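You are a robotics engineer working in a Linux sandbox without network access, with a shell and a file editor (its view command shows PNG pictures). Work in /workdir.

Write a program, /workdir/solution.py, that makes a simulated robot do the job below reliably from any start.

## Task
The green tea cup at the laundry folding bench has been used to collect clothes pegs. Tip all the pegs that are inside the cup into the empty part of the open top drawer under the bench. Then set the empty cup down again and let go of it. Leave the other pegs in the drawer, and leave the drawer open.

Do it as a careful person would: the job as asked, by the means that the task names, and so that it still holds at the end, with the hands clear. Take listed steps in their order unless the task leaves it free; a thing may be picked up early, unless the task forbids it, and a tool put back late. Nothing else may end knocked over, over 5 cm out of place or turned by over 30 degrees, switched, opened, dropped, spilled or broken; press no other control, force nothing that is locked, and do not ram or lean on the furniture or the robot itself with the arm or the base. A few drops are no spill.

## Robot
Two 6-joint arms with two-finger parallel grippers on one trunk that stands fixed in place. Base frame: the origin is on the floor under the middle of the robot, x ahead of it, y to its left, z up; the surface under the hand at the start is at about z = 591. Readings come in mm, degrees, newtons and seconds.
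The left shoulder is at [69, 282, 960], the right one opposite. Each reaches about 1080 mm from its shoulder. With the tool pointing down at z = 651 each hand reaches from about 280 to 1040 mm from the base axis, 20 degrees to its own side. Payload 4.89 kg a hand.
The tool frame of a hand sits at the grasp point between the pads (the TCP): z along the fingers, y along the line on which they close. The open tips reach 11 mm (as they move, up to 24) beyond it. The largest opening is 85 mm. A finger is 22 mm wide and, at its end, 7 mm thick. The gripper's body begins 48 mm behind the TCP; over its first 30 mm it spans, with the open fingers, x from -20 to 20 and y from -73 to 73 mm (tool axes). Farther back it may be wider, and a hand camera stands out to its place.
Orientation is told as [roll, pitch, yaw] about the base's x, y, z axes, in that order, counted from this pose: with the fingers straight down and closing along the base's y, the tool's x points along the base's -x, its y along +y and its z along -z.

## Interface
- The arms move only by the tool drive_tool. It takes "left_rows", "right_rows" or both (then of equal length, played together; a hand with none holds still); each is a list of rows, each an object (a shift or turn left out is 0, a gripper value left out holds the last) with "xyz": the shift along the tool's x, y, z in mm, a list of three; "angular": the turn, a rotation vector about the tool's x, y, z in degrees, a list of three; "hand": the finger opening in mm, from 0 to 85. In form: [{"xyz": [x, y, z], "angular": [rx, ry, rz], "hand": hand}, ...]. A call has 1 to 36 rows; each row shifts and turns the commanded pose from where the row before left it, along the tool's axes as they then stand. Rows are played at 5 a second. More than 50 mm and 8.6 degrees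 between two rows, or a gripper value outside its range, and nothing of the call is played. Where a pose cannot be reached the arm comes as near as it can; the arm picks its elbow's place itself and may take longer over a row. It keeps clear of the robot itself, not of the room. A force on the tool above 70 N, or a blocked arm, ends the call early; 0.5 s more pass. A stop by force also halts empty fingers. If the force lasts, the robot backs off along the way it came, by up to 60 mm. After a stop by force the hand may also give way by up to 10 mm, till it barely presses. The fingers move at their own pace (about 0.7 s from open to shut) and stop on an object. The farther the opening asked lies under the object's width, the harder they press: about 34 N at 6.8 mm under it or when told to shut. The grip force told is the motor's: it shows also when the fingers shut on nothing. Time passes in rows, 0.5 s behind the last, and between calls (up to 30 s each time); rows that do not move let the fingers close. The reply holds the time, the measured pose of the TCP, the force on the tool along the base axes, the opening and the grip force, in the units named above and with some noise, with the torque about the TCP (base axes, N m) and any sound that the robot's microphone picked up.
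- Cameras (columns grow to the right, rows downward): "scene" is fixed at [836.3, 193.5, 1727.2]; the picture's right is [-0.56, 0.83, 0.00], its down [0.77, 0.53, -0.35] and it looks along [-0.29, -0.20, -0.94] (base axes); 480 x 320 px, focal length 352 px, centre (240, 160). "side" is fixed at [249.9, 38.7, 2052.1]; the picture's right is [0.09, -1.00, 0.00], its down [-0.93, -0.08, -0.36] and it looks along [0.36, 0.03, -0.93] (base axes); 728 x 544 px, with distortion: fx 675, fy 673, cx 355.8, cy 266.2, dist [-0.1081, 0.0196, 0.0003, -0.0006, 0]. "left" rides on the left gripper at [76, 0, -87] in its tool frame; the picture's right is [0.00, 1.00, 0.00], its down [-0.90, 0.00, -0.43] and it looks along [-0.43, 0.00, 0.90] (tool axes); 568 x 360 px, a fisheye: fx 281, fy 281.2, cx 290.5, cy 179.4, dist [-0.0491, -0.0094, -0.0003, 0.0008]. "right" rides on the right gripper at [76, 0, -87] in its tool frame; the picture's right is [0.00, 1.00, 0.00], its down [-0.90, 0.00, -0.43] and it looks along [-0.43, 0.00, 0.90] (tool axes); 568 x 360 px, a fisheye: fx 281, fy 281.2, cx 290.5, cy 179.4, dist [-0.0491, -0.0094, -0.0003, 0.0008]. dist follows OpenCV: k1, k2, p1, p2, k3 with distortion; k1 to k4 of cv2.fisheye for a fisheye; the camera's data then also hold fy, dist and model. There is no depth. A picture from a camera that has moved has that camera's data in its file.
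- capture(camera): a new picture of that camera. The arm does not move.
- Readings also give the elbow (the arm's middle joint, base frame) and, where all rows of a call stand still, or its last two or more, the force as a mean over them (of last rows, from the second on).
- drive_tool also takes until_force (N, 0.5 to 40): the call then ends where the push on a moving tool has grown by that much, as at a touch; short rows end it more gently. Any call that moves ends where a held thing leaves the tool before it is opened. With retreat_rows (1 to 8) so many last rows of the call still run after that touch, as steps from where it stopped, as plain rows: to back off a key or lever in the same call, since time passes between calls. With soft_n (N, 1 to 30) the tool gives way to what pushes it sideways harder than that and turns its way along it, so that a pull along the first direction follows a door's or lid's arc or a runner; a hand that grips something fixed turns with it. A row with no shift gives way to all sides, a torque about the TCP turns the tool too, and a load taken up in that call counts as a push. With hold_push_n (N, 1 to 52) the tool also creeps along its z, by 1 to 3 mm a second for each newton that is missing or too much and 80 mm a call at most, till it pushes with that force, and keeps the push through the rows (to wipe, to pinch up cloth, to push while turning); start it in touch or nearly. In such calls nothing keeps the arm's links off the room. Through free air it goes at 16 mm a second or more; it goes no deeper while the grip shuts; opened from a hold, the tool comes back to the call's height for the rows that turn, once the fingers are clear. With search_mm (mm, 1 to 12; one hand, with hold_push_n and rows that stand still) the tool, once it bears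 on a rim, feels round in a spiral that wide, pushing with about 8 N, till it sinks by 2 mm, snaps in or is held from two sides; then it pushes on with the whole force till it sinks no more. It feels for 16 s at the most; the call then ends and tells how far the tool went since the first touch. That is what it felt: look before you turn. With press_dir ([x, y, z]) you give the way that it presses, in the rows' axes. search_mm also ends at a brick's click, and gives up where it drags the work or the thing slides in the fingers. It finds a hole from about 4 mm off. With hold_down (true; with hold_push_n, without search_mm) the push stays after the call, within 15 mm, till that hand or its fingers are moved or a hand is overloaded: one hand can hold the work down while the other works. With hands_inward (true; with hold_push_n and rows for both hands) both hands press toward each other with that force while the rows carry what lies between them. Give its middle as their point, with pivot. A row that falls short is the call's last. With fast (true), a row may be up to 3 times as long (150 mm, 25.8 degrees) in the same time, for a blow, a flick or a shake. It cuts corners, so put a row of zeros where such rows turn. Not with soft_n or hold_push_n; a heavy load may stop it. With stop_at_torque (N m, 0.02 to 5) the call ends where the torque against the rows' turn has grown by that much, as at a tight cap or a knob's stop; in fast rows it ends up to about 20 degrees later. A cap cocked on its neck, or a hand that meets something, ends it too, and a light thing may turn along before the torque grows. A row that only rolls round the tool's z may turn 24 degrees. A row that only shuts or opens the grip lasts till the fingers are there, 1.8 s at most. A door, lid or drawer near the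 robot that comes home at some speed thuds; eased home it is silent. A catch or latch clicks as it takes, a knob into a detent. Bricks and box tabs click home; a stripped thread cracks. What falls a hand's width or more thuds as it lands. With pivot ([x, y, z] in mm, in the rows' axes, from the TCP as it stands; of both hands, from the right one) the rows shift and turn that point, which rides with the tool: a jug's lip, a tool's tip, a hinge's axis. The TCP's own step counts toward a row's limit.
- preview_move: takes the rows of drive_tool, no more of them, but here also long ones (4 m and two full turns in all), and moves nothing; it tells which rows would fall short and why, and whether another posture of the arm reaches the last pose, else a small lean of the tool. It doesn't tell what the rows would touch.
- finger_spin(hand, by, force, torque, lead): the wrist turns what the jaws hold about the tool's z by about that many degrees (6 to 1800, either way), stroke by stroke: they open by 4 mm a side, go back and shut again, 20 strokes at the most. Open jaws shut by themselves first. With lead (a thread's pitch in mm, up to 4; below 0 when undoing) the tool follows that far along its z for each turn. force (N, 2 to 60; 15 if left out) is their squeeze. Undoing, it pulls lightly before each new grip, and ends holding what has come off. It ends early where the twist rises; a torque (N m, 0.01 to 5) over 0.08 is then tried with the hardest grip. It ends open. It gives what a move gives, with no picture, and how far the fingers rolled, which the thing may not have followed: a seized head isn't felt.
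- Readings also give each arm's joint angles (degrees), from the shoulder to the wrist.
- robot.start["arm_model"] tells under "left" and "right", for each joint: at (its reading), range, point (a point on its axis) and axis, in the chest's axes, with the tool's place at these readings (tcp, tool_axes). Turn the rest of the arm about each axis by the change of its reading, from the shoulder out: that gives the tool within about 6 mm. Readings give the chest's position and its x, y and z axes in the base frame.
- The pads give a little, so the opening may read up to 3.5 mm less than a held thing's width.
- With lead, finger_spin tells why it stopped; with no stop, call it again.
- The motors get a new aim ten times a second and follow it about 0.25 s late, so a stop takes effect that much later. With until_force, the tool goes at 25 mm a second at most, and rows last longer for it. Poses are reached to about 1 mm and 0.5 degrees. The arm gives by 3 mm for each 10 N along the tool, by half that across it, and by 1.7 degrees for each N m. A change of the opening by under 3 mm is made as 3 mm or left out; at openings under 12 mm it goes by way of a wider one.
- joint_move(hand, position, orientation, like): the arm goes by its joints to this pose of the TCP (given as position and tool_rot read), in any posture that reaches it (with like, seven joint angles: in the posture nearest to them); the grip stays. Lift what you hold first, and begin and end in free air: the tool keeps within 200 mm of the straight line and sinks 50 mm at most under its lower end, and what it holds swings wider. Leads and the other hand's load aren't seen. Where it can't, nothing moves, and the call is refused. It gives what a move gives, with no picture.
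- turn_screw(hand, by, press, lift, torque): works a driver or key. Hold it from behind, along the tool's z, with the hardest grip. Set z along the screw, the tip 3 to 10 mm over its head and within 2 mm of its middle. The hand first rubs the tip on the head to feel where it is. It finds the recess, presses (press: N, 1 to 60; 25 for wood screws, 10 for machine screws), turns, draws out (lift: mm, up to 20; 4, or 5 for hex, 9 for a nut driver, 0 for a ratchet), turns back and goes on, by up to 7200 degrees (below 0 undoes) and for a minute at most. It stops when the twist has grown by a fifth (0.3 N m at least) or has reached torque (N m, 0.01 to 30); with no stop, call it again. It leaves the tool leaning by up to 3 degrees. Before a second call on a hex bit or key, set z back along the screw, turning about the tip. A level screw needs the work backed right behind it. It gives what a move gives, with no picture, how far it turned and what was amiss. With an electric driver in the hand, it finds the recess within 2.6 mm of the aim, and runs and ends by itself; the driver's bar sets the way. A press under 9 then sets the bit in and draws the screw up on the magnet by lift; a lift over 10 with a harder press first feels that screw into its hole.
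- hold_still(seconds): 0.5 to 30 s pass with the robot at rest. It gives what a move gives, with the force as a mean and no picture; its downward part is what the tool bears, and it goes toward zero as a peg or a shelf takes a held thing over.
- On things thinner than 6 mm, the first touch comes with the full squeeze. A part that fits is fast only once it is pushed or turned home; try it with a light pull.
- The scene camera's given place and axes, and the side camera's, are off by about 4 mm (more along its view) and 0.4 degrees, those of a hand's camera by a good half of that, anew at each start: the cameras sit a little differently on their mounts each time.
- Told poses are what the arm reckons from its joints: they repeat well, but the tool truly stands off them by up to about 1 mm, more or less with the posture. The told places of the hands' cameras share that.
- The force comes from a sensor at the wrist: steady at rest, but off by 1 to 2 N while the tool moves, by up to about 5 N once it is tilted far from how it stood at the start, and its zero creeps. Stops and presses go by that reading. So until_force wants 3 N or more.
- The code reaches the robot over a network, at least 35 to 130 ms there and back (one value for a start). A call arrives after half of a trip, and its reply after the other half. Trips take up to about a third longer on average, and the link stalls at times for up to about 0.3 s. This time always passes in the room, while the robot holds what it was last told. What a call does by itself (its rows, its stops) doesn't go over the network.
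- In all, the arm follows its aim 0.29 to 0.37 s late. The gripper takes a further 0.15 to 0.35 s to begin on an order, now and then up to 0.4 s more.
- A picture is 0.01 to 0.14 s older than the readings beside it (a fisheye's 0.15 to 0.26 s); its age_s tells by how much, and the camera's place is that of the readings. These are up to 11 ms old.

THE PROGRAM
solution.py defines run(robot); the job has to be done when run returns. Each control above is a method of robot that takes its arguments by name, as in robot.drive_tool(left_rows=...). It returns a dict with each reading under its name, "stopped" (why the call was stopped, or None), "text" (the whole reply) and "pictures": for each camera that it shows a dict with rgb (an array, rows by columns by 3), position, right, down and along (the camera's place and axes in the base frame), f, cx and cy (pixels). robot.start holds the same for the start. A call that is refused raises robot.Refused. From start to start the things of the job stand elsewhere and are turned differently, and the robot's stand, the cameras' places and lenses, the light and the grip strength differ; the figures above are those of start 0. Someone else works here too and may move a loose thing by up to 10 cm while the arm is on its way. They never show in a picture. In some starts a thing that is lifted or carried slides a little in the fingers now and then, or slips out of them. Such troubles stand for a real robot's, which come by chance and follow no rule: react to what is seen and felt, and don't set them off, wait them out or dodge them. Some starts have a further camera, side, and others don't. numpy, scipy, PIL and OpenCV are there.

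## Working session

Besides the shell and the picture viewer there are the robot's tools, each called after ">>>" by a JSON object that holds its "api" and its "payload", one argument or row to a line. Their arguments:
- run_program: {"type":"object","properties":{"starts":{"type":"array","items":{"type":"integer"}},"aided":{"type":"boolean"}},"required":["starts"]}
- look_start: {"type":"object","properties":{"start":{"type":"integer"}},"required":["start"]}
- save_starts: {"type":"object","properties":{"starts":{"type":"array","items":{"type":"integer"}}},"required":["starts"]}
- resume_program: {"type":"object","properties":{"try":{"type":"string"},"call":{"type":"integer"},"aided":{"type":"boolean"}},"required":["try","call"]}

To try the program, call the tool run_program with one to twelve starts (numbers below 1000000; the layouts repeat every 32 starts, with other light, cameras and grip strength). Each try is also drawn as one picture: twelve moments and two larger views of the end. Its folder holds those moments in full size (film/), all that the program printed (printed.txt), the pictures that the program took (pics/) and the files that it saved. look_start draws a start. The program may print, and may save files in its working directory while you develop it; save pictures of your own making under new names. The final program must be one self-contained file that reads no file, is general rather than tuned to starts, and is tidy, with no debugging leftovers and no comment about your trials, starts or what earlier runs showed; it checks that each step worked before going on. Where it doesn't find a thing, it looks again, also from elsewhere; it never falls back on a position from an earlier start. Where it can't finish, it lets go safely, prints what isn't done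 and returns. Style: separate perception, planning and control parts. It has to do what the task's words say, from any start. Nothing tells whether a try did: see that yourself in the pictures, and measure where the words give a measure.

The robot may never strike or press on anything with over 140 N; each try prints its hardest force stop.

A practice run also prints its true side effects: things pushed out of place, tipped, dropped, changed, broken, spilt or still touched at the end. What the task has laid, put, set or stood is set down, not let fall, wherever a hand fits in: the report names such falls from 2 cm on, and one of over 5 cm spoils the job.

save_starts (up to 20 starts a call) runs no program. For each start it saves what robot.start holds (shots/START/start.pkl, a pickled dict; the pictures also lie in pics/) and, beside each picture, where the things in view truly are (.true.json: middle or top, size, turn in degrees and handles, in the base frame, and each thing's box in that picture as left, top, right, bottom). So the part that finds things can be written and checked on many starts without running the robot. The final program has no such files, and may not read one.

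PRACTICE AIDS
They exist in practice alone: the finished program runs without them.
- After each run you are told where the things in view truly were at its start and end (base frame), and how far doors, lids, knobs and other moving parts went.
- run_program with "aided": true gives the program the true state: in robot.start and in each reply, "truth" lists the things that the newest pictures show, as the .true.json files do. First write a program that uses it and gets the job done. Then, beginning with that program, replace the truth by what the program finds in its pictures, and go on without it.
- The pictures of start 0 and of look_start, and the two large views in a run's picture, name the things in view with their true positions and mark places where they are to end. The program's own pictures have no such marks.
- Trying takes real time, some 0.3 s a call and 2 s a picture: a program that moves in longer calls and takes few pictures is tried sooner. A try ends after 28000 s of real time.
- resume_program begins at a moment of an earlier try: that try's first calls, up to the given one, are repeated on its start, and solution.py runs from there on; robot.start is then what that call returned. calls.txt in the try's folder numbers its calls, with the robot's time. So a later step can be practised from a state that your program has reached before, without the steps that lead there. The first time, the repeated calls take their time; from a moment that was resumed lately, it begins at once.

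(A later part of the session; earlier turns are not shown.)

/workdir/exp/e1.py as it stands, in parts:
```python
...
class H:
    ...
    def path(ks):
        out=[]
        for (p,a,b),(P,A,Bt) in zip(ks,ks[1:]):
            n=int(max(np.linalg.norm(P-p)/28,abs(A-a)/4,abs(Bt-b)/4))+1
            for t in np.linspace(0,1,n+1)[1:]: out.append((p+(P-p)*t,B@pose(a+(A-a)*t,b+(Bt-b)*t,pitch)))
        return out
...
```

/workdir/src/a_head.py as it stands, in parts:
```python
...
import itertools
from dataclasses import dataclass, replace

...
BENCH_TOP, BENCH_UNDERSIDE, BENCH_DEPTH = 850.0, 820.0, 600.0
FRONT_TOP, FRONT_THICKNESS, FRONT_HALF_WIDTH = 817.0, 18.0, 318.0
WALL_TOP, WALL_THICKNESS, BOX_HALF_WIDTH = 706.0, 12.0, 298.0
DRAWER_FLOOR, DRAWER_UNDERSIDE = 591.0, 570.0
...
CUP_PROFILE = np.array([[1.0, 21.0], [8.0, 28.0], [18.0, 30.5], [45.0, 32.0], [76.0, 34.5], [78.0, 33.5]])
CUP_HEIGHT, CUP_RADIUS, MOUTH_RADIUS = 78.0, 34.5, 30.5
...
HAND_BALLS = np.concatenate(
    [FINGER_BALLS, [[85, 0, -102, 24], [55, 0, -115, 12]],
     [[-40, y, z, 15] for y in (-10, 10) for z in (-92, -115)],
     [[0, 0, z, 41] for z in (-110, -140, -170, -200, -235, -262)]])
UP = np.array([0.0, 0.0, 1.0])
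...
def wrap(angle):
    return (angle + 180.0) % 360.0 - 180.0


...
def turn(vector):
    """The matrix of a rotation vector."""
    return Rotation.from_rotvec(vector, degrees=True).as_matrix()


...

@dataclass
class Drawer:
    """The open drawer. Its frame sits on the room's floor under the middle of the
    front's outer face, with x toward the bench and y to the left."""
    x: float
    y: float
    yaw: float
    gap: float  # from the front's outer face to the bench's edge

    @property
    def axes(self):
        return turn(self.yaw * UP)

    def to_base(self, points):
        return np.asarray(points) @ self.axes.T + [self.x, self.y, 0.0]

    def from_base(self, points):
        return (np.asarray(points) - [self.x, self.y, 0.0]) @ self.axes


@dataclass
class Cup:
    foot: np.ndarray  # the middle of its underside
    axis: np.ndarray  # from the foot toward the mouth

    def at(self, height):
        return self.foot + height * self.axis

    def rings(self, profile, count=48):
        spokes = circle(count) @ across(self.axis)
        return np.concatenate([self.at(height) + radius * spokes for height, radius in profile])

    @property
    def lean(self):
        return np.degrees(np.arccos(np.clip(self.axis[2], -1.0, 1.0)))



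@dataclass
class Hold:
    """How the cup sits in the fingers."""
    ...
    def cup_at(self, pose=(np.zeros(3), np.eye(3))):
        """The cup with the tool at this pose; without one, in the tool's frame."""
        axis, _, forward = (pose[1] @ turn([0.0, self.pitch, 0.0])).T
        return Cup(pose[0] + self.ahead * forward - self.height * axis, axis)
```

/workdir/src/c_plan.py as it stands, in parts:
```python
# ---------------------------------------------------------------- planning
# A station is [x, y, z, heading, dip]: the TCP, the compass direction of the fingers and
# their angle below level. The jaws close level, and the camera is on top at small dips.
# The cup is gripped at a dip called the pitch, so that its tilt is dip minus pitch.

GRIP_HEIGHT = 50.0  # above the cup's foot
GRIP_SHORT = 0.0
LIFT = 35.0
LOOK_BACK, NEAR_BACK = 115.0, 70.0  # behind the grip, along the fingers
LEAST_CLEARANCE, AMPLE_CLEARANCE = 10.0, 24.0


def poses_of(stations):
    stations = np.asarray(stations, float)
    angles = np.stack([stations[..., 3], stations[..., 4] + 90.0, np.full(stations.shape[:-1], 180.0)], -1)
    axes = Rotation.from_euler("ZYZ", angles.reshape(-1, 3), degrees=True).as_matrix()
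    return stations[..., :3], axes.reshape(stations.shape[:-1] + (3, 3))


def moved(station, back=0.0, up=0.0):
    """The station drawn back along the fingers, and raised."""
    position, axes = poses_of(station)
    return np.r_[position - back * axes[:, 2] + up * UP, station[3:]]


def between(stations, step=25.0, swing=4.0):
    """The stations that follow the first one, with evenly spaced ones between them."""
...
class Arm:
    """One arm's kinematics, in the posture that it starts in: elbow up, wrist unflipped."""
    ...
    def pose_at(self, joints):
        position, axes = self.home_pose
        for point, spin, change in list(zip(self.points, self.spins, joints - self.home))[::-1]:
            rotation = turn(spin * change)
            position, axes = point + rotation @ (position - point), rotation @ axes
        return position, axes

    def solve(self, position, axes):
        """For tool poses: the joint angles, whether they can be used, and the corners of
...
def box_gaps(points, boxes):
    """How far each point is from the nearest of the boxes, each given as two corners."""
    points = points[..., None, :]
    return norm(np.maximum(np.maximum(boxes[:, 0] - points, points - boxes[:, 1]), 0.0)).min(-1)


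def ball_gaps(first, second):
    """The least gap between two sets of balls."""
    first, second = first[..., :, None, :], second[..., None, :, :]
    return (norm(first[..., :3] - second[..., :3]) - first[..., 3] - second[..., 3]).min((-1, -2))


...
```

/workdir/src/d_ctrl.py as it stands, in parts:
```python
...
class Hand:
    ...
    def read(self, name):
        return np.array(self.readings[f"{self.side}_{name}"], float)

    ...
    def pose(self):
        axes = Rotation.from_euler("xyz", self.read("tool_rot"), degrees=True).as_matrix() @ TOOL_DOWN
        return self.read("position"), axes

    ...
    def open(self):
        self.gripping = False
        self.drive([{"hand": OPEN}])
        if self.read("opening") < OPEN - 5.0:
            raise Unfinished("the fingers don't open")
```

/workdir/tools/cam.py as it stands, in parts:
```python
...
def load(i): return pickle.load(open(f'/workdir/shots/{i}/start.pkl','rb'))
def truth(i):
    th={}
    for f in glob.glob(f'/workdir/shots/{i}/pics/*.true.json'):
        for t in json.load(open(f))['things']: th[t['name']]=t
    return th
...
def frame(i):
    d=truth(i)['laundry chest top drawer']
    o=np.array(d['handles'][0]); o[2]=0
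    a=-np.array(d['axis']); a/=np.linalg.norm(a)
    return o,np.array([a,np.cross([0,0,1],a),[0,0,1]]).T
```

```bash
cd /workdir && cat src/e_job.py && cat tools/devwrap.py && cat tools/cam.py tools/data.py tools/pm.py tools/t11.py tools/t12.py
```

```text
# ---------------------------------------------------------------- the job

class Job:
    def __init__(self, robot):
        self.robot = robot
        self.hands = [Hand(robot, side) for side in ("right", "left")]
        self.hand = self.hands[0]

    def planner(self):
        other = next(hand for hand in self.hands if hand is not self.hand)
        return Planner(self.hand.arm, other.arm, self.drawer, self.cup)

    def go(self, station):
        poses = self.planner().transit(self.hand.joints, station, self.cup)
        if poses is None:
            raise Unfinished("no clear way")
        self.hand.follow(poses)

    def run(self):
        views = [View(picture) for picture in self.robot.start["pictures"].values()]
        self.drawer, found = fit_drawer(views, search_drawer(views))
        self.cup = search_cup(views, self.drawer)
        print("start", self.drawer, found, self.cup)
        hand = self.hand
        lookout = self.planner().lookouts()[0]
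        self.go(lookout)
        view = hand.look()
        self.drawer, found = fit_drawer(views + [view], self.drawer)
        marks, shown = floor_marks(view, self.drawer, hand.pose)
        stretch = empty_stretch(marks, shown)
        print("lookout", self.drawer, found, stretch)
        route = self.planner().route(self.cup, stretch)
        for _ in range(4):
            self.go(moved(route.grip, LOOK_BACK, 25.0))
            view = hand.look()
            cup = search_cup([view], self.drawer)
            print("search", cup)
            cup, found = fit_cup([view], cup, (16, 10, 6, 3))
            shift = norm(cup.foot - self.cup.foot)
            print("look", cup, found, shift)
            self.cup = cup
            route = self.planner().route(self.cup, stretch)
            if shift < 30:
                break
        self.go(moved(route.grip, NEAR_BACK))
        near = hand.look()
        self.cup, found = fit_cup([view, near], self.cup, (10, 6, 3))
        print("near", self.cup, found)
        if found[1] < 0.4:
            hand.look("scene")
            raise Unfinished("moved")
        grip = grip_on(self.cup, *route.grip[3:])
        hand.travel([moved(grip, NEAR_BACK), grip], 12.0)
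        print("at", fit_cup([hand.look()], self.cup, (20, 10, 6, 3)))
        hand.close()
        lifted = moved(grip, up=LIFT)
        try:
            hand.travel([grip, lifted], 10.0)
            hand.look()
            hand.travel([lifted] + route.carry[1:])
            hand.look()
            hand.travel(route.tip[:3])
            hand.travel(route.tip[2:], 12.0, 2.0)
            hand.look()
            hand.travel([route.tip[-1], *route.tip[1::-1]])
            hand.look()
            hand.travel(route.carry[:0:-1] + [lifted])
            hand.look()
            print("touch", hand.feel_toward(moved(grip, up=-15.0)), hand.pose[0] - grip[:3])
        except CupLost:
            print("LOST")
            hand.look()
            hand.look("scene")
            self.robot.hold_still(seconds=2)
            hand.look()
            return
        hand.open()
        hand.travel([grip, moved(grip, NEAR_BACK), moved(grip, LOOK_BACK, 25.0)], 15.0)
        print("released", fit_cup([hand.look()], self.cup, (10, 6, 3), lean=10.0))
        self.go(lookout)
        hand.look()


def run(robot):
    try:
        Job(robot).run()
    except Unfinished as reason:
        print("Not done:", reason)


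import pickle as _pickle
_run = run
class _Log:
    def __init__(s, r):
        s._r, s.start, s.Refused, s.n, s.last = r, r.start, r.Refused, 0, r.start
        _pickle.dump(r.start, open('start.pkl', 'wb'))
    def __getattr__(s, name):
        f = getattr(s._r, name)
        def call(**k):
            t = f(**k); s.n += 1
            if name == 'capture':
                _pickle.dump({'cam': k['camera'], 'reply': t, 'readings': {a: b for a, b in s.last.items() if a not in ('pictures',)}}, open(f'{s.n:03d}_{k["camera"]}.pkl', 'wb'))
                print(f'  [{s.n}] capture', k['camera'], [(x['name'], x['centre'], x.get('tilt')) for x in t.get('truth', []) if x['name'] in ('tea cup',)])
            elif 'time' in t:
                s.last = t; sd = 'left' if 'left_rows' in k else 'right'
                print(f'  [{s.n}] {name} t={t["time"]}', len(k.get(sd + '_rows', [])), sd, t[sd + '_position'], 'F', t[sd + '_contact_force'], 'open', t[sd + '_opening'], t[sd + '_grip_force'], t['stopped'] or '', [l for l in t['text'].split('\n') if 'sound' in l.lower() or 'hear' in l.lower()] or '')
            return t
        return call
def run(robot):
    np.set_printoptions(precision=1, suppress=True, linewidth=200)
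    _run(_Log(robot))
import pickle,json,glob,numpy as np,cv2
def load(i): return pickle.load(open(f'/workdir/shots/{i}/start.pkl','rb'))
def truth(i):
    th={}
    for f in glob.glob(f'/workdir/shots/{i}/pics/*.true.json'):
        for t in json.load(open(f))['things']: th[t['name']]=t
    return th
def proj(p,X):
    X=np.asarray(X,float)-np.asarray(p['position'])
    x=X@np.asarray(p['right']);y=X@np.asarray(p['down']);z=X@np.asarray(p['along'])
    m=p.get('model'); fy=p.get('fy',p['f'])
    if m=='fisheye':
        r=np.hypot(x,y)+1e-9; th=np.arctan2(r,z); k=p['dist']; t2=th*th
        d=th*(1+t2*(k[0]+t2*(k[1]+t2*(k[2]+t2*k[3]))))
        u,v=x/r*d,y/r*d
        u=np.where(th>1.35,1e4,u)
    else:
        u,v=x/z,y/z
        if m:
            k1,k2,p1,p2,k3=p['dist']; r2=u*u+v*v; s=1+r2*(k1+r2*(k2+r2*k3))
            u,v=u*s+2*p1*u*v+p2*(r2+2*u*u),v*s+p1*(r2+2*v*v)+2*p2*u*v
    return np.stack([u*p['f']+p['cx'],v*fy+p['cy']],-1)
def ray(p,uv):
    uv=np.asarray(uv,float).reshape(-1,1,2)
    K=np.array([[p['f'],0,p['cx']],[0,p.get('fy',p['f']),p['cy']],[0,0,1]])
    m=p.get('model')
    if m=='fisheye': n=cv2.fisheye.undistortPoints(uv,K,np.array(p['dist'],float))
    else: n=cv2.undistortPoints(uv,K,np.array(p['dist'],float) if m else None)
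    n=n.reshape(-1,2)
    d=n[:,:1]*np.array(p['right'])+n[:,1:]*np.array(p['down'])+np.array(p['along'])
    return d/np.linalg.norm(d,axis=1,keepdims=True)
def frame(i):
    d=truth(i)['laundry chest top drawer']
    o=np.array(d['handles'][0]); o[2]=0
    a=-np.array(d['axis']); a/=np.linalg.norm(a)
    return o,np.array([a,np.cross([0,0,1],a),[0,0,1]]).T
import pickle,glob,numpy as np
from scipy.spatial.transform import Rotation
def shots(pattern):
    for f in sorted(glob.glob(pattern)):
        r=pickle.load(open(f,'rb')); t=r['readings']; c=r['cam']; sd=c if c in('left','right') else 'right'
        R=Rotation.from_euler('xyz',t[sd+'_tool_rot'],degrees=True).as_matrix()@np.diag([-1.,1,-1]); p=np.array(t[sd+'_position'])
        cup=[x for x in r['reply'].get('truth',[]) if x['name']=='tea cup']
        yield dict(f=f,cam=c,pic=r['reply']['pictures'][c],pose=(p,R),open=t[sd+'_opening'],cup=cup[0] if cup else None,truth=r['reply'].get('truth',[]),dip=np.degrees(np.arctan2(-R[2,2],R[2,0]))%360)
import pickle,sys,numpy as np,cv2,glob
# usage: pm.py ncols scale files...
nc=int(sys.argv[1]); sc=float(sys.argv[2]); ims=[]; w,h=int(568*sc),int(360*sc)
for f in sys.argv[3:]:
    r=pickle.load(open(f,'rb')); im=r['reply']['pictures'][r['cam']]['rgb'][...,::-1]; im=cv2.resize(im,(w,h),interpolation=cv2.INTER_AREA).copy()
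    cv2.putText(im,f[-22:-4],(5,14),0,0.45,(0,0,255),1); ims.append(im)
nr=(len(ims)+nc-1)//nc
M=np.zeros((h*nr,w*nc,3),np.uint8)
for k,im in enumerate(ims): M[k//nc*h:k//nc*h+h,k%nc*w:k%nc*w+w]=im
cv2.imwrite('v/pk.png',M)
import sys,time; sys.path.insert(0,'tools')
from cam import load,truth,frame
exec(open('src/a_head.py').read()+open('src/b_perc.py').read()+open('src/c_plan.py').read())
np.set_printoptions(precision=0,suppress=True,linewidth=200)
for i in map(int,sys.argv[1:]):
    s=load(i); o,B=frame(i); p=o+28*B[:,0]; d=Drawer(p[0],p[1],np.degrees(np.arctan2(B[1,0],B[0,0])),274.)
    cup=Cup(np.array(truth(i)['tea cup']['centre'])-39*UP,UP)
    V=[View(p) for c,p in s['pictures'].items() if c!='side']; c=search_cup(V,d)
    arm=Arm(s,'right'); P=Planner(arm,Arm(s,'left'),d,cup); t=time.time(); r=P.route(cup,(-272,5)); t=time.time()-t
    if r is None: print(i,'NONE',t); continue
    lk=P.lookouts(); t1=P.transit(arm.home,lk[0],cup); t2=P.transit(arm.solve(*poses_of(lk[0]))[0],moved(r.grip,LOOK_BACK,25),cup)
    print(i,None if c is None else c.foot-cup.foot,'pitch',r.pitch,'gh',r.grip[3]-d.yaw,'ph',r.tip[0][3]-d.yaw,'low',d.from_base(r.tip[4][:3]),'clear',round(r.clearance),arm.solve(*poses_of(r.grip))[0],len(lk),t1 is not None,t2 is not None,round(t,1))
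import sys,time; sys.path.insert(0,'tools')
from cam import load,truth,frame
exec(open('src/a_head.py').read()+open('src/b_perc.py').read()+open('src/c_plan.py').read())
for i in map(int,sys.argv[1:]):
    s=load(i); o,B=frame(i); p=o+28*B[:,0]; d=Drawer(p[0],p[1],np.degrees(np.arctan2(B[1,0],B[0,0])),274.)
    print('start',i,'robot',(B.T@-o).round())
    for x in (600,550,510,450,385):
        line=f'x={x}: '
        for y in (-220,-310,-370,-440):
            cup=Cup(o+B@[x,y,872 if y<-280 else 850],UP); txt='--'
            for a,b in(('right','left'),('left','right')):
                r=Planner(Arm(s,a),Arm(s,b),d,cup).route(cup,(-272,5))
                if r is not None:
                    txt=f"{a[0]} p{r.pitch:.0f} g{r.grip[3]-d.yaw:.0f} t{r.tip[0][3]-d.yaw:.0f} z{r.tip[4][2]:.0f} c{r.clearance:.0f}"; break
            line+=txt.ljust(30)
        print(line,flush=True)
```

```bash
cd /workdir && ls runs/009_start9 runs/009_start9/* | head -60; cat runs/009_start9/printed.txt; cat runs/009_start9/calls.txt | head -50; python3 - <<'E'
import pickle
r=pickle.load(open('runs/009_start9/start.pkl','rb'))
for t in r['truth']: print(t)
E
```

```text
runs/009_start9/002_right.pkl
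runs/009_start9/004_right.pkl
runs/009_start9/006_right.pkl
runs/009_start9/008_right.pkl
runs/009_start9/011_right.pkl
runs/009_start9/013_right.pkl
runs/009_start9/016_right.pkl
runs/009_start9/018_right.pkl
runs/009_start9/020_right.pkl
runs/009_start9/024_right.pkl
runs/009_start9/026_right.pkl
runs/009_start9/calls.txt
runs/009_start9/film.png
runs/009_start9/printed.txt
runs/009_start9/solution.py
runs/009_start9/start.pkl

runs/009_start9:
002_right.pkl
004_right.pkl
006_right.pkl
008_right.pkl
011_right.pkl
013_right.pkl
016_right.pkl
018_right.pkl
020_right.pkl
024_right.pkl
026_right.pkl
calls.txt
film
film.png
pics
printed.txt
solution.py
start.pkl

runs/009_start9/film:
00_0s.png
01_10s.png
02_18s.png
03_24s.png
04_33s.png
05_44s.png
06_44s.png
07_50s.png
08_55s.png
09_63s.png
10_68s.png
11_69s.png

runs/009_start9/pics:
000_left.json
000_left.png
000_right.json
000_right.png
000_scene.json
000_scene.png
000_side.json
000_side.png
start Drawer(x=np.float64(488.1742219246838), y=np.float64(-92.95938585028995), yaw=np.float64(45.11620274017385), gap=np.float64(275.292803419969)) [0.7 0.3 0.3 0.8] Cup(foot=array([1020.9,  -26.8,  865. ]), axis=array([0., 0., 1.]))
  [1] drive_tool t=10.1 35 right [712.0, -101.8, 1050.2] F [-0.5, 0.0, -0.2] open 85.1 0.0  
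  [2] capture right [('tea cup', [1024.0, -27.0, 911.0], 0)]
lookout Drawer(x=np.float64(488.58842533497875), y=np.float64(-90.9162496157087), yaw=np.float64(45.112900729076834), gap=np.float64(269.01282654046736)) [0.7 0.5 0.4 0.6 0.6] (np.float64(-272.0), np.float64(2.0))
  [3] drive_tool t=17.7 23 right [923.9, -16.6, 1000.8] F [-0.5, 1.2, 2.3] open 85.1 0.0  
  [4] capture right [('tea cup', [1024.0, -27.0, 911.0], 0)]
search Cup(foot=array([1032.7,  -28.7,  865. ]), axis=array([0., 0., 1.]))
look Cup(foot=array([1031.8,  -29.8,  867.9]), axis=array([ 0., -0.,  1.])) [0.7] 11.64975032064726
  [5] drive_tool t=21.8 7 right [970.4, -23.4, 950.9] F [-0.1, 1.1, 2.4] open 85.1 0.0  
  [6] capture right [('tea cup', [1024.0, -27.0, 911.0], 0)]
near Cup(foot=array([1029.5,  -28.8,  870. ]), axis=array([ 0., -0.,  1.])) [0.8 0.7]
  [7] drive_tool t=24.1 8 right [1029.3, -28.4, 920.7] F [-1.2, 1.3, 4.7] open 85.1 0.0  
  [8] capture right [('tea cup', [1025.0, -27.0, 911.0], 0)]
at (Cup(foot=array([1029.7,  -28.4,  870.7]), axis=array([ 0., -0.,  1.])), array([0.9]))
  [9] drive_tool t=26.2 1 right [1029.5, -28.1, 920.6] F [-0.4, 1.2, 3.2] open 62.8 28.8  
  [10] drive_tool t=28.1 6 right [1029.5, -29.5, 954.4] F [-0.3, 0.9, 0.8] open 62.8 28.1  
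  [11] capture right [('tea cup', [1026.0, -29.0, 945.0], 0)]
  [12] drive_tool t=33.2 22 right [606.1, -28.6, 977.4] F [0.2, 0.0, -1.8] open 62.8 28.8  
  [13] capture right [('tea cup', [598.0, -23.0, 976.0], 62)]
  [14] drive_tool t=37.0 15 right [612.5, -32.3, 668.1] F [0.0, -1.0, -2.3] open 62.8 29.0  
  [15] drive_tool t=43.8 31 right [641.3, -52.2, 738.7] F [0.0, -3.4, -4.3] open 62.8 28.5  
  [16] capture right [('tea cup', [638.0, -50.0, 747.0], 130)]
  [17] drive_tool t=49.9 27 right [605.8, -28.7, 978.4] F [-0.5, -0.2, -1.5] open 62.8 28.6  ['heard: thud']
  [18] capture right [('tea cup', [598.0, -23.0, 977.0], 62)]
  [19] drive_tool t=55.1 22 right [1029.9, -27.0, 954.1] F [-0.6, 1.3, 1.0] open 62.8 28.7  
  [20] capture right [('tea cup', [1026.0, -26.0, 944.0], 0)]
  [21] drive_tool t=58.6 19 right [1028.7, -27.8, 920.6] F [-0.4, 0.8, 3.5] open 62.8 29.0 stopped in row 14 (right hand): the force on the tool changed by as much as was asked; the commanded pose now lies on the row's line, as far along as the tool got 
touch True [-0.8  1.   0.6]
  [22] drive_tool t=59.8 1 right [1028.7, -27.8, 920.7] F [-0.5, 1.3, 2.6] open 85.1 0.0  
  [23] drive_tool t=62.9 12 right [928.8, -18.2, 998.3] F [-0.2, 1.1, 2.3] open 84.9 0.1  
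  [24] capture right [('tea cup', [1025.0, -27.0, 911.0], 0)]
released (Cup(foot=array([1029. ,  -28.6,  868.4]), axis=array([ 0.1, -0. ,  1. ])), array([0.8]))
  [25] drive_tool t=68.4 24 right [711.3, -101.0, 1050.3] F [0.1, 0.0, -0.1] open 84.9 0.0  
  [26] capture right [('tea cup', [1025.0, -27.0, 911.0], 0)]
1 10.1 s drive_tool
2 10.2 s capture
3 17.7 s drive_tool
4 17.7 s capture
5 21.8 s drive_tool
6 21.8 s capture
7 24.1 s drive_tool
8 24.2 s capture
9 26.2 s drive_tool
10 28.1 s drive_tool
11 28.1 s capture
12 33.2 s drive_tool
13 33.3 s capture
14 37.0 s drive_tool
15 43.8 s drive_tool
16 43.9 s capture
17 49.9 s drive_tool
18 50.0 s capture
19 55.1 s drive_tool
20 55.1 s capture
21 58.6 s drive_tool
22 59.8 s drive_tool
23 62.9 s drive_tool
24 63.0 s capture
25 68.4 s drive_tool
26 68.5 s capture
{'name': 'tea cup', 'centre': [1024.0, -27.0, 911.0], 'size': [68.0, 65.0, 78.0], 'yaw': 68.0, 'tilt': 0, 'foot_top_z': [872.0, 950.0]}
{'name': 'laundry chest top drawer', 'centre': [605.0, 25.0, 644.0], 'handles': [[465.0, -115.0, 711.0]], 'moves': 'slides', 'axis': [-0.71, -0.71, 0.0], 'now': 300.0, 'shut_open': [0.0, 420.0]}
{'name': 'clothes peg', 'centre': [1031.0, -21.0, 908.0], 'size': [9.0, 60.0, 11.0], 'yaw': 145.0, 'tilt': 90, 'foot_top_z': [878.0, 939.0]}
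{'name': 'clothes peg', 'centre': [1035.0, -24.0, 908.0], 'size': [9.0, 60.0, 11.0], 'yaw': 145.0, 'tilt': 90, 'foot_top_z': [878.0, 938.0]}
```

View /workdir/start0/pics/000_side.png

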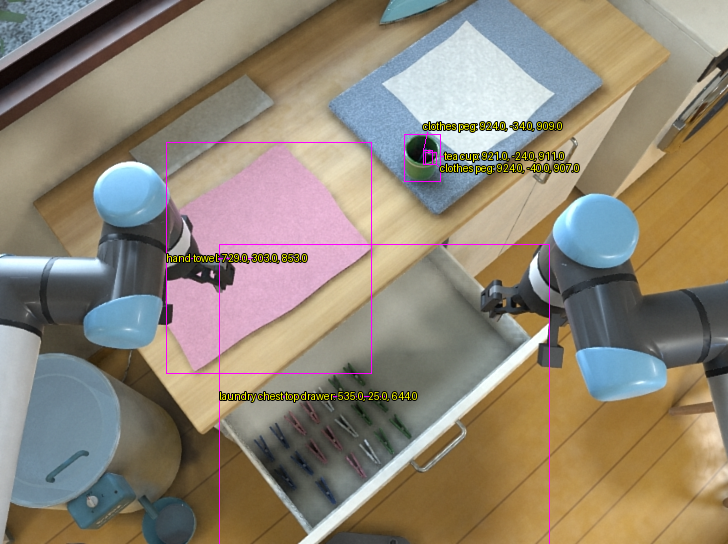

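```bash
cd /workdir && mkdir -p src_v1 && cp src/*.py src_v1/ && python3 - <<'E'
import re
s=open('src/a_head.py').read()
s=s.replace("from dataclasses import dataclass, replace","from dataclasses import dataclass")
s=s.replace("""        return np.degrees(np.arccos(np.clip(self.axis[2], -1.0, 1.0)))



@dataclass""","""        return np.degrees(np.arccos(np.clip(self.axis[2], -1.0, 1.0)))


@dataclass""")
s=s.replace("""        return Cup(pose[0] + self.ahead * forward - self.height * axis, axis)
""","""        return Cup(pose[0] + self.ahead * forward - self.height * axis, axis)

    @property
    def lip(self):
        \"\"\"The point of the rim that is farthest from the hand, in the tool's frame.\"\"\"
        return self.cup_at().at(CUP_HEIGHT) + CUP_RADIUS * turn([0.0, self.pitch, 0.0])[:, 2]
""")
open('src/a_head.py','w').write(s)

s=open('src/c_plan.py').read()
head=s[:s.index("def poses_of")]
mid=s[s.index("def poses_of"):s.index("@dataclass\nclass Route")]
head='''# ---------------------------------------------------------------- planning
# A station is [x, y, z, heading, dip]: the TCP, the compass direction of the fingers and
# their angle below level. The jaws close level, and the camera is on top at small dips.
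# The cup is gripped at a dip called the pitch, so that its tilt is dip minus pitch.

LIFT = 35.0
LOOK, NEAR = (115.0, 25.0), (70.0, 30.0)  # behind and above the grip, with the fingers over the rim's level
LEAST_CLEARANCE, AMPLE_CLEARANCE = 10.0, 24.0
PITCHES = (20.0, 24.0, 28.0, 32.0)
SAFE_TILTS = np.array([62.0, 70.0])  # at these the pegs stay in the cup
LOW_TILTS = np.array([80.0, 98.0, 114.0, 122.0, 130.0, 138.0, 145.0])
ENOUGH_TILT = 130.0
PEG_SLIDE = 30.0  # how far beyond the lip the pegs come to rest


'''
mid=mid.replace('''def moved(station, back=0.0, up=0.0):''','''def placing(point, positions, headings, dips):
    """The stations that bring a point, given in the tool's frame, to these positions."""
    stations = np.stack(np.broadcast_arrays(*np.moveaxis(positions, -1, 0), headings, dips), -1).astype(float)
    stations[..., :3] -= poses_of(stations)[1] @ point
    return stations


def moved(station, back=0.0, up=0.0):''')
mid=mid.replace('''    """The station drawn back along the fingers, and raised."""
    position, axes = poses_of(station)
    return np.r_[position - back * axes[:, 2] + up * UP, station[3:]]
''','''    """The station drawn back along the fingers, and raised."""
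    position, axes = poses_of(station)
    return np.concatenate([position - back * axes[..., 2] + up * UP, station[..., 3:]], -1)
''')
tail='''@dataclass
class Tip:
    down: np.ndarray  # stations from above the drawer down to its floor
    tilt: np.ndarray  # stations from there on, as the cup tilts
    clearance: float
    merit: float

    @property
    def up(self):
        return np.array([self.tilt[-1], *self.down[-2::-1]])


@dataclass
class Route:
    hold: Hold
    grip: np.ndarray  # the station at which the cup is taken
    carry: list  # stations from the lifted cup to above the drawer
    tip: Tip


class Planner:
    """Finds moves of one arm that keep clear of the furniture, the robot and its other arm."""

    def __init__(self, arm, other_arm, drawer, cup):
        self.arm, self.drawer, self.cup = arm, drawer, cup
        gap, half, far = drawer.gap, BOX_HALF_WIDTH, 2000.0
        boxes = [[[gap, -far, 0], [gap + BENCH_DEPTH, far, BENCH_TOP + 3]],
                 [[gap + 40, -far, 0], [gap + BENCH_DEPTH, far, BENCH_TOP + 8]],
                 [[gap + BENCH_DEPTH - 60, -far, 0], [far, far, far]],
                 [[0, -FRONT_HALF_WIDTH, 0], [FRONT_THICKNESS, FRONT_HALF_WIDTH, FRONT_TOP]],
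                 [[-35, -70, 0], [FRONT_THICKNESS + WALL_THICKNESS, 70, WALL_TOP + 15]],
                 [[0, -half, 0], [FRONT_THICKNESS + WALL_THICKNESS, half, WALL_TOP]],
                 [[0, -half, 0], [gap, WALL_THICKNESS - half, WALL_TOP]],
                 [[0, half - WALL_THICKNESS, 0], [gap, half, WALL_TOP]],
                 [[0, -half, 0], [gap, half, DRAWER_FLOOR]]]
        if cup is not None:  # whatever it stands on may spread out around it
            y = drawer.from_base(cup.foot)[1]
            boxes.append([[gap + 40, y - 500, 0], [gap + BENCH_DEPTH, y + 120, cup.foot[2]]])
        self.furniture = np.array(boxes)
        self.trunk = arm.chest + np.array([[[-120, -555, -260], [165, 555, -160]], [[-115, -30, -160], [-55, 30, 700]]])
        self.fixed = np.concatenate([*Arm.balls(*other_arm.home_pose, other_arm.solve(*other_arm.home_pose)[2]),
                                     [[*(a.base + z * UP), 70.0] for a in (arm, other_arm) for z in (-110, -40, 20)]])

    def assess(self, position, axes, hold=None):
        """The clearance at each pose, far below zero where the arm can't take it, and the
        joint angles. With a hold, the cup in the hand counts too."""
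        joints, usable, corners = self.arm.solve(position, axes)
        clearance = np.full(usable.shape, -1e3)
        position, axes = position[usable], axes[usable]
        hand, arm = Arm.balls(position, axes, [corner[usable] for corner in corners])
        balls = np.concatenate([hand, arm], -2)
        gaps = [(box_gaps(self.drawer.from_base(balls[..., :3]), self.furniture) - balls[..., 3]).min(-1),
                (box_gaps(balls[..., :3], self.trunk) - balls[..., 3]).min(-1),
                ball_gaps(balls[:, :-8], self.fixed) - 15.0,
                ball_gaps(hand[:, :len(HAND_BALLS)], arm)]
        if hold is not None:
            rings = position[:, None] + hold.cup_at().rings(CUP_PROFILE[[0, 1, 4]], 12) @ np.swapaxes(axes, -1, -2)
            gaps.append(box_gaps(self.drawer.from_base(rings), self.furniture).min(-1))
        clearance[usable] = np.min(gaps, 0)
        return clearance, joints

    def path_clearance(self, stations, hold=None):
        clearance, joints = self.assess(*poses_of(np.vstack([stations[0], between(stations)])), hold)
        return clearance.min() if np.abs(np.diff(joints, axis=0)).max() < 20.0 else -1e3

    def transit(self, joints, pose):
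        """Poses that take the empty hand from these joint angles to the pose, by as low
        an arc as is clear, also of the cup; None if there is none."""
        goal, usable, _ = self.arm.solve(*pose)
        if not usable:
            return None
        count = int(np.abs(goal - joints).max() / 4.0) + 3
        shares = np.linspace(0.0, 1.0, count + 1)[1:]
        positions, axes = map(np.array, zip(*[self.arm.pose_at(joints + (goal - joints) * s) for s in shares]))
        for arc in (0.0, 40.0, 80.0, 140.0):
            raised = positions + arc * np.sin(np.pi * shares)[:, None] * UP
            clearance, _ = self.assess(raised, axes)
            if self.cup is not None:
                balls = np.concatenate(Arm.balls(raised, axes, self.arm.solve(raised, axes)[2]), -2)
                clearance = np.minimum(clearance, ball_gaps(balls, np.array([[*self.cup.at(45.0), 48.0]])))
            if clearance.min() >= min(AMPLE_CLEARANCE, clearance[0] - 2.0, clearance[-1] - 2.0) > 0.0:
                return list(zip(raised, axes))
        return None

    def roomy(self, stations):
        stations = np.array(stations)
        return stations[self.assess(*poses_of(stations))[0] > AMPLE_CLEARANCE]

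    def drawer_lookouts(self):
        """Stations from which the hand's camera sees the whole drawer."""
        return self.roomy([[*self.drawer.to_base([0.55 * self.drawer.gap, side * 165.0, BENCH_TOP + 200.0]),
                            self.drawer.yaw + side * 90.0 + skew, 90.0] for skew in (0, 20, -20) for side in (-1, 1)])

    def bench_lookouts(self):
        """Stations from which the hand's camera sees a stretch of the bench."""
        return self.roomy([[*self.drawer.to_base([self.drawer.gap, y, BENCH_TOP + 250.0]), self.drawer.yaw + skew, 45.0]
                           for skew in (-35.0, 35.0) for y in (-150.0, -400.0, 150.0, 400.0)])

    def grips(self, hold):
        """The stations at which the cup can be taken, each with its clearance and wrist roll."""
        grips = placing(hold.cup_at().foot, self.cup.foot, np.arange(-180.0, 180.0, 2.0), hold.pitch)
        ways = np.stack([grips, moved(grips, up=LIFT), moved(grips, *NEAR), moved(grips, *LOOK)], 1)
        clearance, joints = self.assess(*poses_of(ways))
        # Joints near their stops count as a tight place.
        spare = np.minimum(joints - self.arm.limits[:, 0], self.arm.limits[:, 1] - joints) * [2, 2, 0.5, 2, 2.5, 1.2]
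        clearance = np.minimum(clearance.min(1), 12.0 + spare.min((1, 2)))
        good = (clearance > LEAST_CLEARANCE) & (np.ptp(joints, axis=1).max(1) < 40.0)
        return list(zip(grips[good], clearance[good], joints[good, 0, 5]))

    def tip_at(self, spot, heading, hold):
        """The way to tip the cup with its lip over this spot of the drawer's floor, at each
        tilt as low as is clear; None if there is none."""
        heights = np.arange(38.0, 150.0, 10.0)[:, None]
        choices = placing(hold.lip, spot + heights[..., None] * UP, heading, hold.pitch + LOW_TILTS)
        clearance = self.assess(*poses_of(choices), hold)[0]
        merits = np.minimum(clearance, AMPLE_CLEARANCE) - 0.2 * heights - 1e3 * (clearance < LEAST_CLEARANCE + 2.0)
        count = np.cumprod(merits.max(0) > -100.0).sum()
        if count == 0 or LOW_TILTS[count - 1] < ENOUGH_TILT:
            return None
        best = merits.argmax(0)[:count]
        tilt = choices[best, np.arange(count)]
        rises = np.array([[BENCH_TOP - DRAWER_FLOOR + 110.0], heights[best[0]] + 100.0])
        down = np.vstack([placing(hold.lip, spot + rises * UP, heading, hold.pitch + SAFE_TILTS), tilt[0]])
        clearance = self.path_clearance([*down, *tilt[1:], down[1]], hold)
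        merit = min(clearance, AMPLE_CLEARANCE) - 0.2 * heights[best[:5]].mean() + 2.0 * count
        return Tip(down, tilt, clearance, merit) if clearance > LEAST_CLEARANCE else None

    def tip(self, stretch, heading, hold):
        """The best way to tip the cup at this heading so that the pegs land in the middle
        of the empty stretch, or None."""
        y = np.mean(stretch) - PEG_SLIDE * np.sin(np.radians(heading - self.drawer.yaw))
        tips = [self.tip_at(self.drawer.to_base([share * self.drawer.gap, y, DRAWER_FLOOR]), heading, hold)
                for share in (0.5, 0.58, 0.66)]
        return max(filter(None, tips), key=lambda tip: tip.merit, default=None)

    def carry(self, lifted, above, hold):
        """The clearest of a few ways from the lifted cup to above the drawer, and its clearance."""
        ways = []
        for share, rise, tilt in itertools.product((0.3, 0.6), (10.0, 50.0), (10.0, 30.0)):
            via = lifted + share * np.r_[above[:3] - lifted[:3], wrap(above[3] - lifted[3]), 0.0]
            via[2], via[4] = lifted[2] + rise, hold.pitch + tilt
            ways.append([lifted, via, above])
        clearances = [self.path_clearance(way, hold) for way in ways]
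        k = np.argmax(np.minimum(clearances, AMPLE_CLEARANCE))
        return ways[k], clearances[k]

    def route(self, stretch):
        """The best way to take the cup, carry it and tip it away from the other pegs, or None."""
        outward = self.drawer.yaw + 90.0 * np.sign(np.mean(stretch))
        options = []
        for hold in map(Hold, PITCHES):
            grips = self.grips(hold)
            tips = [self.tip(stretch, outward + skew, hold) for skew in (0, -10, 10, -20, 20)] if grips else []
            for tip in filter(None, tips):
                roll = self.arm.solve(*poses_of(tip.down[0]))[0][5]
                for grip, clearance, grip_roll in grips:
                    swing = abs(grip_roll - roll)
                    merit = min(clearance, AMPLE_CLEARANCE) + tip.merit - 0.1 * abs(tip.down[0, 3] - outward)
                    merit -= 0.05 * swing + 0.05 * abs(wrap(grip[3] - tip.down[0, 3]))
                    if swing < 150.0:
                        options.append((merit, hold, grip, tip, min(clearance, tip.clearance)))
        options.sort(key=lambda option: -option[0])
        for _, hold, grip, tip, clearance in options[:10] + options[10::max(1, len(options) // 60)]:
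            carry, carry_clearance = self.carry(moved(grip, up=LIFT), tip.down[0], hold)
            if carry_clearance > max(LEAST_CLEARANCE, min(clearance, AMPLE_CLEARANCE) - 6.0):
                return Route(hold, grip, carry, tip)
        return None

    def landing(self, heading, hold):
        """The station that stands the held cup in its place, as upright as is clear for the arm."""
        leans = np.array(sorted(range(-16, 17, 2), key=abs), float)
        stations = placing(hold.cup_at().foot, self.cup.foot, heading, hold.pitch + leans)
        clearance = self.assess(*poses_of(np.stack([stations, moved(stations, up=LIFT)])))[0].min(0)
        return stations[np.argmax(np.minimum(clearance, LEAST_CLEARANCE))]


'''
open('src/c_plan.py','w').write(head+mid+tail)
E
cat > tools/t11.py <<'E'
import sys,time; sys.path.insert(0,'tools')
from cam import load,truth,frame
exec(open('src/a_head.py').read()+open('src/b_perc.py').read()+open('src/c_plan.py').read())
np.set_printoptions(precision=0,suppress=True,linewidth=200)
for i in map(int,sys.argv[1:]):
    s=load(i); o,B=frame(i); p=o+28*B[:,0]; d=Drawer(p[0],p[1],np.degrees(np.arctan2(B[1,0],B[0,0])),274.)
    cup=Cup(np.array(truth(i)['tea cup']['centre'])-39*UP,UP)
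    for a,b in (('right','left'),('left','right')):
        arm=Arm(s,a); P=Planner(arm,Arm(s,b),d,cup); t=time.time(); r=P.route((-272,5)); t=time.time()-t
        if r is None: print(i,a,'NONE',round(t,1)); continue
        lk=P.drawer_lookouts(); t1=P.transit(arm.home,poses_of(lk[0])) if len(lk) else None; t2=P.transit(arm.solve(*poses_of(lk[0]))[0] if len(lk) else arm.home,poses_of(moved(r.grip,*LOOK)))
        pp,ax=poses_of(r.tip.tilt); lips=d.from_base(pp+ax@r.hold.lip)
        print(i,a[0],'p',r.hold.pitch,'gh',round(r.grip[3]-d.yaw),'ph',round(r.tip.down[0][3]-d.yaw),'lip',lips[0,:2],lips[:,2]-DRAWER_FLOOR,'clear',round(r.tip.clearance),round(P.assess(*poses_of(r.grip[None]))[0][0]),arm.solve(*poses_of(r.grip))[0],len(lk),len(P.bench_lookouts()),t1 is not None,t2 is not None,round(t,1),flush=True)
        break
E
export OMP_NUM_THREADS=1; (python3 tools/t11.py $(seq 0 15) > /tmp/a.txt 2>&1 & python3 tools/t11.py $(seq 16 31) > /tmp/b.txt 2>&1; wait); cat /tmp/a.txt /tmp/b.txt
```

```text
0 r p 24.0 gh -69 ph -80 lip [ 137. -104.] [ 38.  38.  38.  38.  58.  88. 108.] clear 27 26 [  27.   69.   47.  171.  135. -153.] 6 6 True True 1.3
1 r p 28.0 gh -73 ph -80 lip [ 137. -104.] [38. 38. 38. 38. 68. 98.] clear 25 34 [  22.   77.   28.  155.  133. -150.] 6 3 True True 1.3
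2 r p 24.0 gh -73 ph -80 lip [ 137. -104.] [ 38.  38.  38.  38.  58.  88. 108.] clear 27 25 [  23.   72.   41.  168.  136. -153.] 6 6 True True 1.3
3 r p 24.0 gh -69 ph -80 lip [ 137. -104.] [ 38.  38.  38.  38.  58.  88. 108.] clear 27 32 [  26.   66.   54.  175.  135. -154.] 6 4 True True 1.3
4 r p 28.0 gh -71 ph -80 lip [ 137. -104.] [38. 38. 38. 38. 68. 98.] clear 25 34 [  23.   78.   26.  155.  132. -152.] 6 3 True True 1.3
5 r p 24.0 gh -71 ph -80 lip [ 137. -104.] [ 38.  38.  38.  38.  58.  88. 108.] clear 27 31 [  25.   67.   51.  173.  135. -153.] 6 4 True True 1.3
6 r p 28.0 gh -68 ph -80 lip [ 137. -104.] [38. 38. 38. 38. 68. 98.] clear 24 34 [ -17.   39.  107.  197.  133. -150.] 3 4 True True 1.3
7 r p 24.0 gh -69 ph -80 lip [ 137. -104.] [ 38.  38.  38.  38.  58.  88. 108.] clear 27 35 [  20.   59.   69.  187.  129. -159.] 3 3 True True 1.3
8 r p 24.0 gh -69 ph -80 lip [ 137. -104.] [ 38.  38.  38.  38.  58.  88. 108.] clear 27 28 [  27.   68.   50.  172.  135. -153.] 6 4 True True 1.3
9 r p 24.0 gh -53 ph -80 lip [ 137. -104.] [ 38.  38.  38.  38.  58.  88. 108.] clear 27 22 [  21.   81.   22.  167.  116. -167.] 3 3 True True 1.2
10 r p 24.0 gh -71 ph -80 lip [ 137. -104.] [ 38.  38.  38.  38.  58.  88. 108.] clear 27 35 [  26.   64.   59.  177.  136. -153.] 3 4 True True 1.4
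11 r p 24.0 gh -71 ph -80 lip [ 137. -104.] [ 38.  38.  38.  38.  58.  88. 108.] clear 27 23 [  27.   77.   29.  160.  137. -152.] 3 4 True True 1.3
12 r p 24.0 gh -73 ph -80 lip [ 137. -104.] [ 38.  38.  38.  38.  58.  88. 108.] clear 27 35 [  23.   65.   56.  176.  135. -154.] 6 4 True True 1.4
13 r p 28.0 gh -61 ph -90 lip [ 159. -104.] [ 38.  38.  38.  48.  68.  98. 118.] clear 23 34 [  21.   77.   28.  161.  122. -160.] 3 3 True True 1.2
14 r p 28.0 gh -51 ph -90 lip [ 159. -104.] [ 38.  38.  38.  48.  68.  98. 118.] clear 23 32 [  20.   81.   21.  161.  113. -167.] 6 5 True True 1.3
15 r p 28.0 gh -67 ph -90 lip [ 159. -104.] [ 38.  38.  38.  48.  68.  98. 118.] clear 23 34 [  24.   77.   28.  157.  130. -154.] 6 4 True True 1.4
16 r p 24.0 gh -71 ph -80 lip [ 137. -104.] [ 38.  38.  38.  38.  58.  88. 108.] clear 27 25 [  24.   70.   45.  170.  135. -154.] 3 3 True True 1.3
17 r p 24.0 gh -64 ph -90 lip [ 159. -104.] [ 38.  38.  38.  38.  58.  88. 108.] clear 23 35 [ -18.   35.  127.  219.  131. -157.] 3 4 True True 1.5
18 r p 24.0 gh -69 ph -80 lip [ 137. -104.] [ 38.  38.  38.  38.  58.  88. 108.] clear 27 27 [  27.   68.   49.  172.  135. -154.] 6 4 True True 1.3
19 r p 24.0 gh -73 ph -80 lip [ 137. -104.] [ 38.  38.  38.  38.  58.  88. 108.] clear 27 35 [  24.   73.   40.  166.  136. -153.] 3 2 True True 1.3
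20 r p 28.0 gh -53 ph -90 lip [ 159. -104.] [ 38.  38.  38.  48.  68.  98. 118.] clear 23 34 [  22.   78.   26.  163.  116. -165.] 3 2 True True 1.2
21 r p 24.0 gh -71 ph -80 lip [ 137. -104.] [ 38.  38.  38.  38.  58.  88. 108.] clear 27 35 [  26.   63.   60.  178.  136. -153.] 3 4 True True 1.3
22 r p 28.0 gh -75 ph -80 lip [ 137. -104.] [38. 38. 38. 38. 68. 98.] clear 25 34 [  24.   74.   32.  154.  136. -147.] 6 3 True True 1.3
23 r p 24.0 gh -61 ph -80 lip [ 137. -104.] [ 38.  38.  38.  38.  58.  88. 108.] clear 27 35 [  20.   57.   74.  192.  122. -164.] 3 3 True True 1.3
24 r p 24.0 gh -71 ph -80 lip [ 137. -104.] [ 38.  38.  38.  38.  58.  88. 108.] clear 27 29 [  24.   79.   27.  161.  134. -154.] 3 2 True True 1.3
25 r p 28.0 gh -68 ph -90 lip [ 181. -104.] [38. 38. 38. 38. 68. 98.] clear 20 34 [ -20.   30.  132.  213.  131. -152.] 6 4 True True 1.2
26 r p 28.0 gh -71 ph -80 lip [ 137. -104.] [38. 38. 38. 38. 68. 98.] clear 25 34 [  23.   76.   29.  156.  132. -152.] 6 3 True True 1.3
27 r p 24.0 gh -75 ph -80 lip [ 137. -104.] [ 38.  38.  38.  38.  58.  88. 108.] clear 27 25 [  23.   78.   29.  160.  137. -152.] 3 4 True True 1.3
28 right NONE 1.4
28 left NONE 0.3
29 r p 24.0 gh -61 ph -80 lip [ 137. -104.] [ 38.  38.  38.  38.  58.  88. 108.] clear 27 26 [  21.   79.   27.  167.  124. -163.] 3 2 True True 1.3
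30 r p 24.0 gh -73 ph -80 lip [ 137. -104.] [ 38.  38.  38.  38.  58.  88. 108.] clear 27 24 [  22.   76.   33.  164.  135. -154.] 3 3 True True 1.4
31 r p 24.0 gh -73 ph -80 lip [ 137. -104.] [ 38.  38.  38.  38.  58.  88. 108.] clear 27 31 [  24.   68.   50.  172.  136. -153.] 6 4 True True 1.4
```

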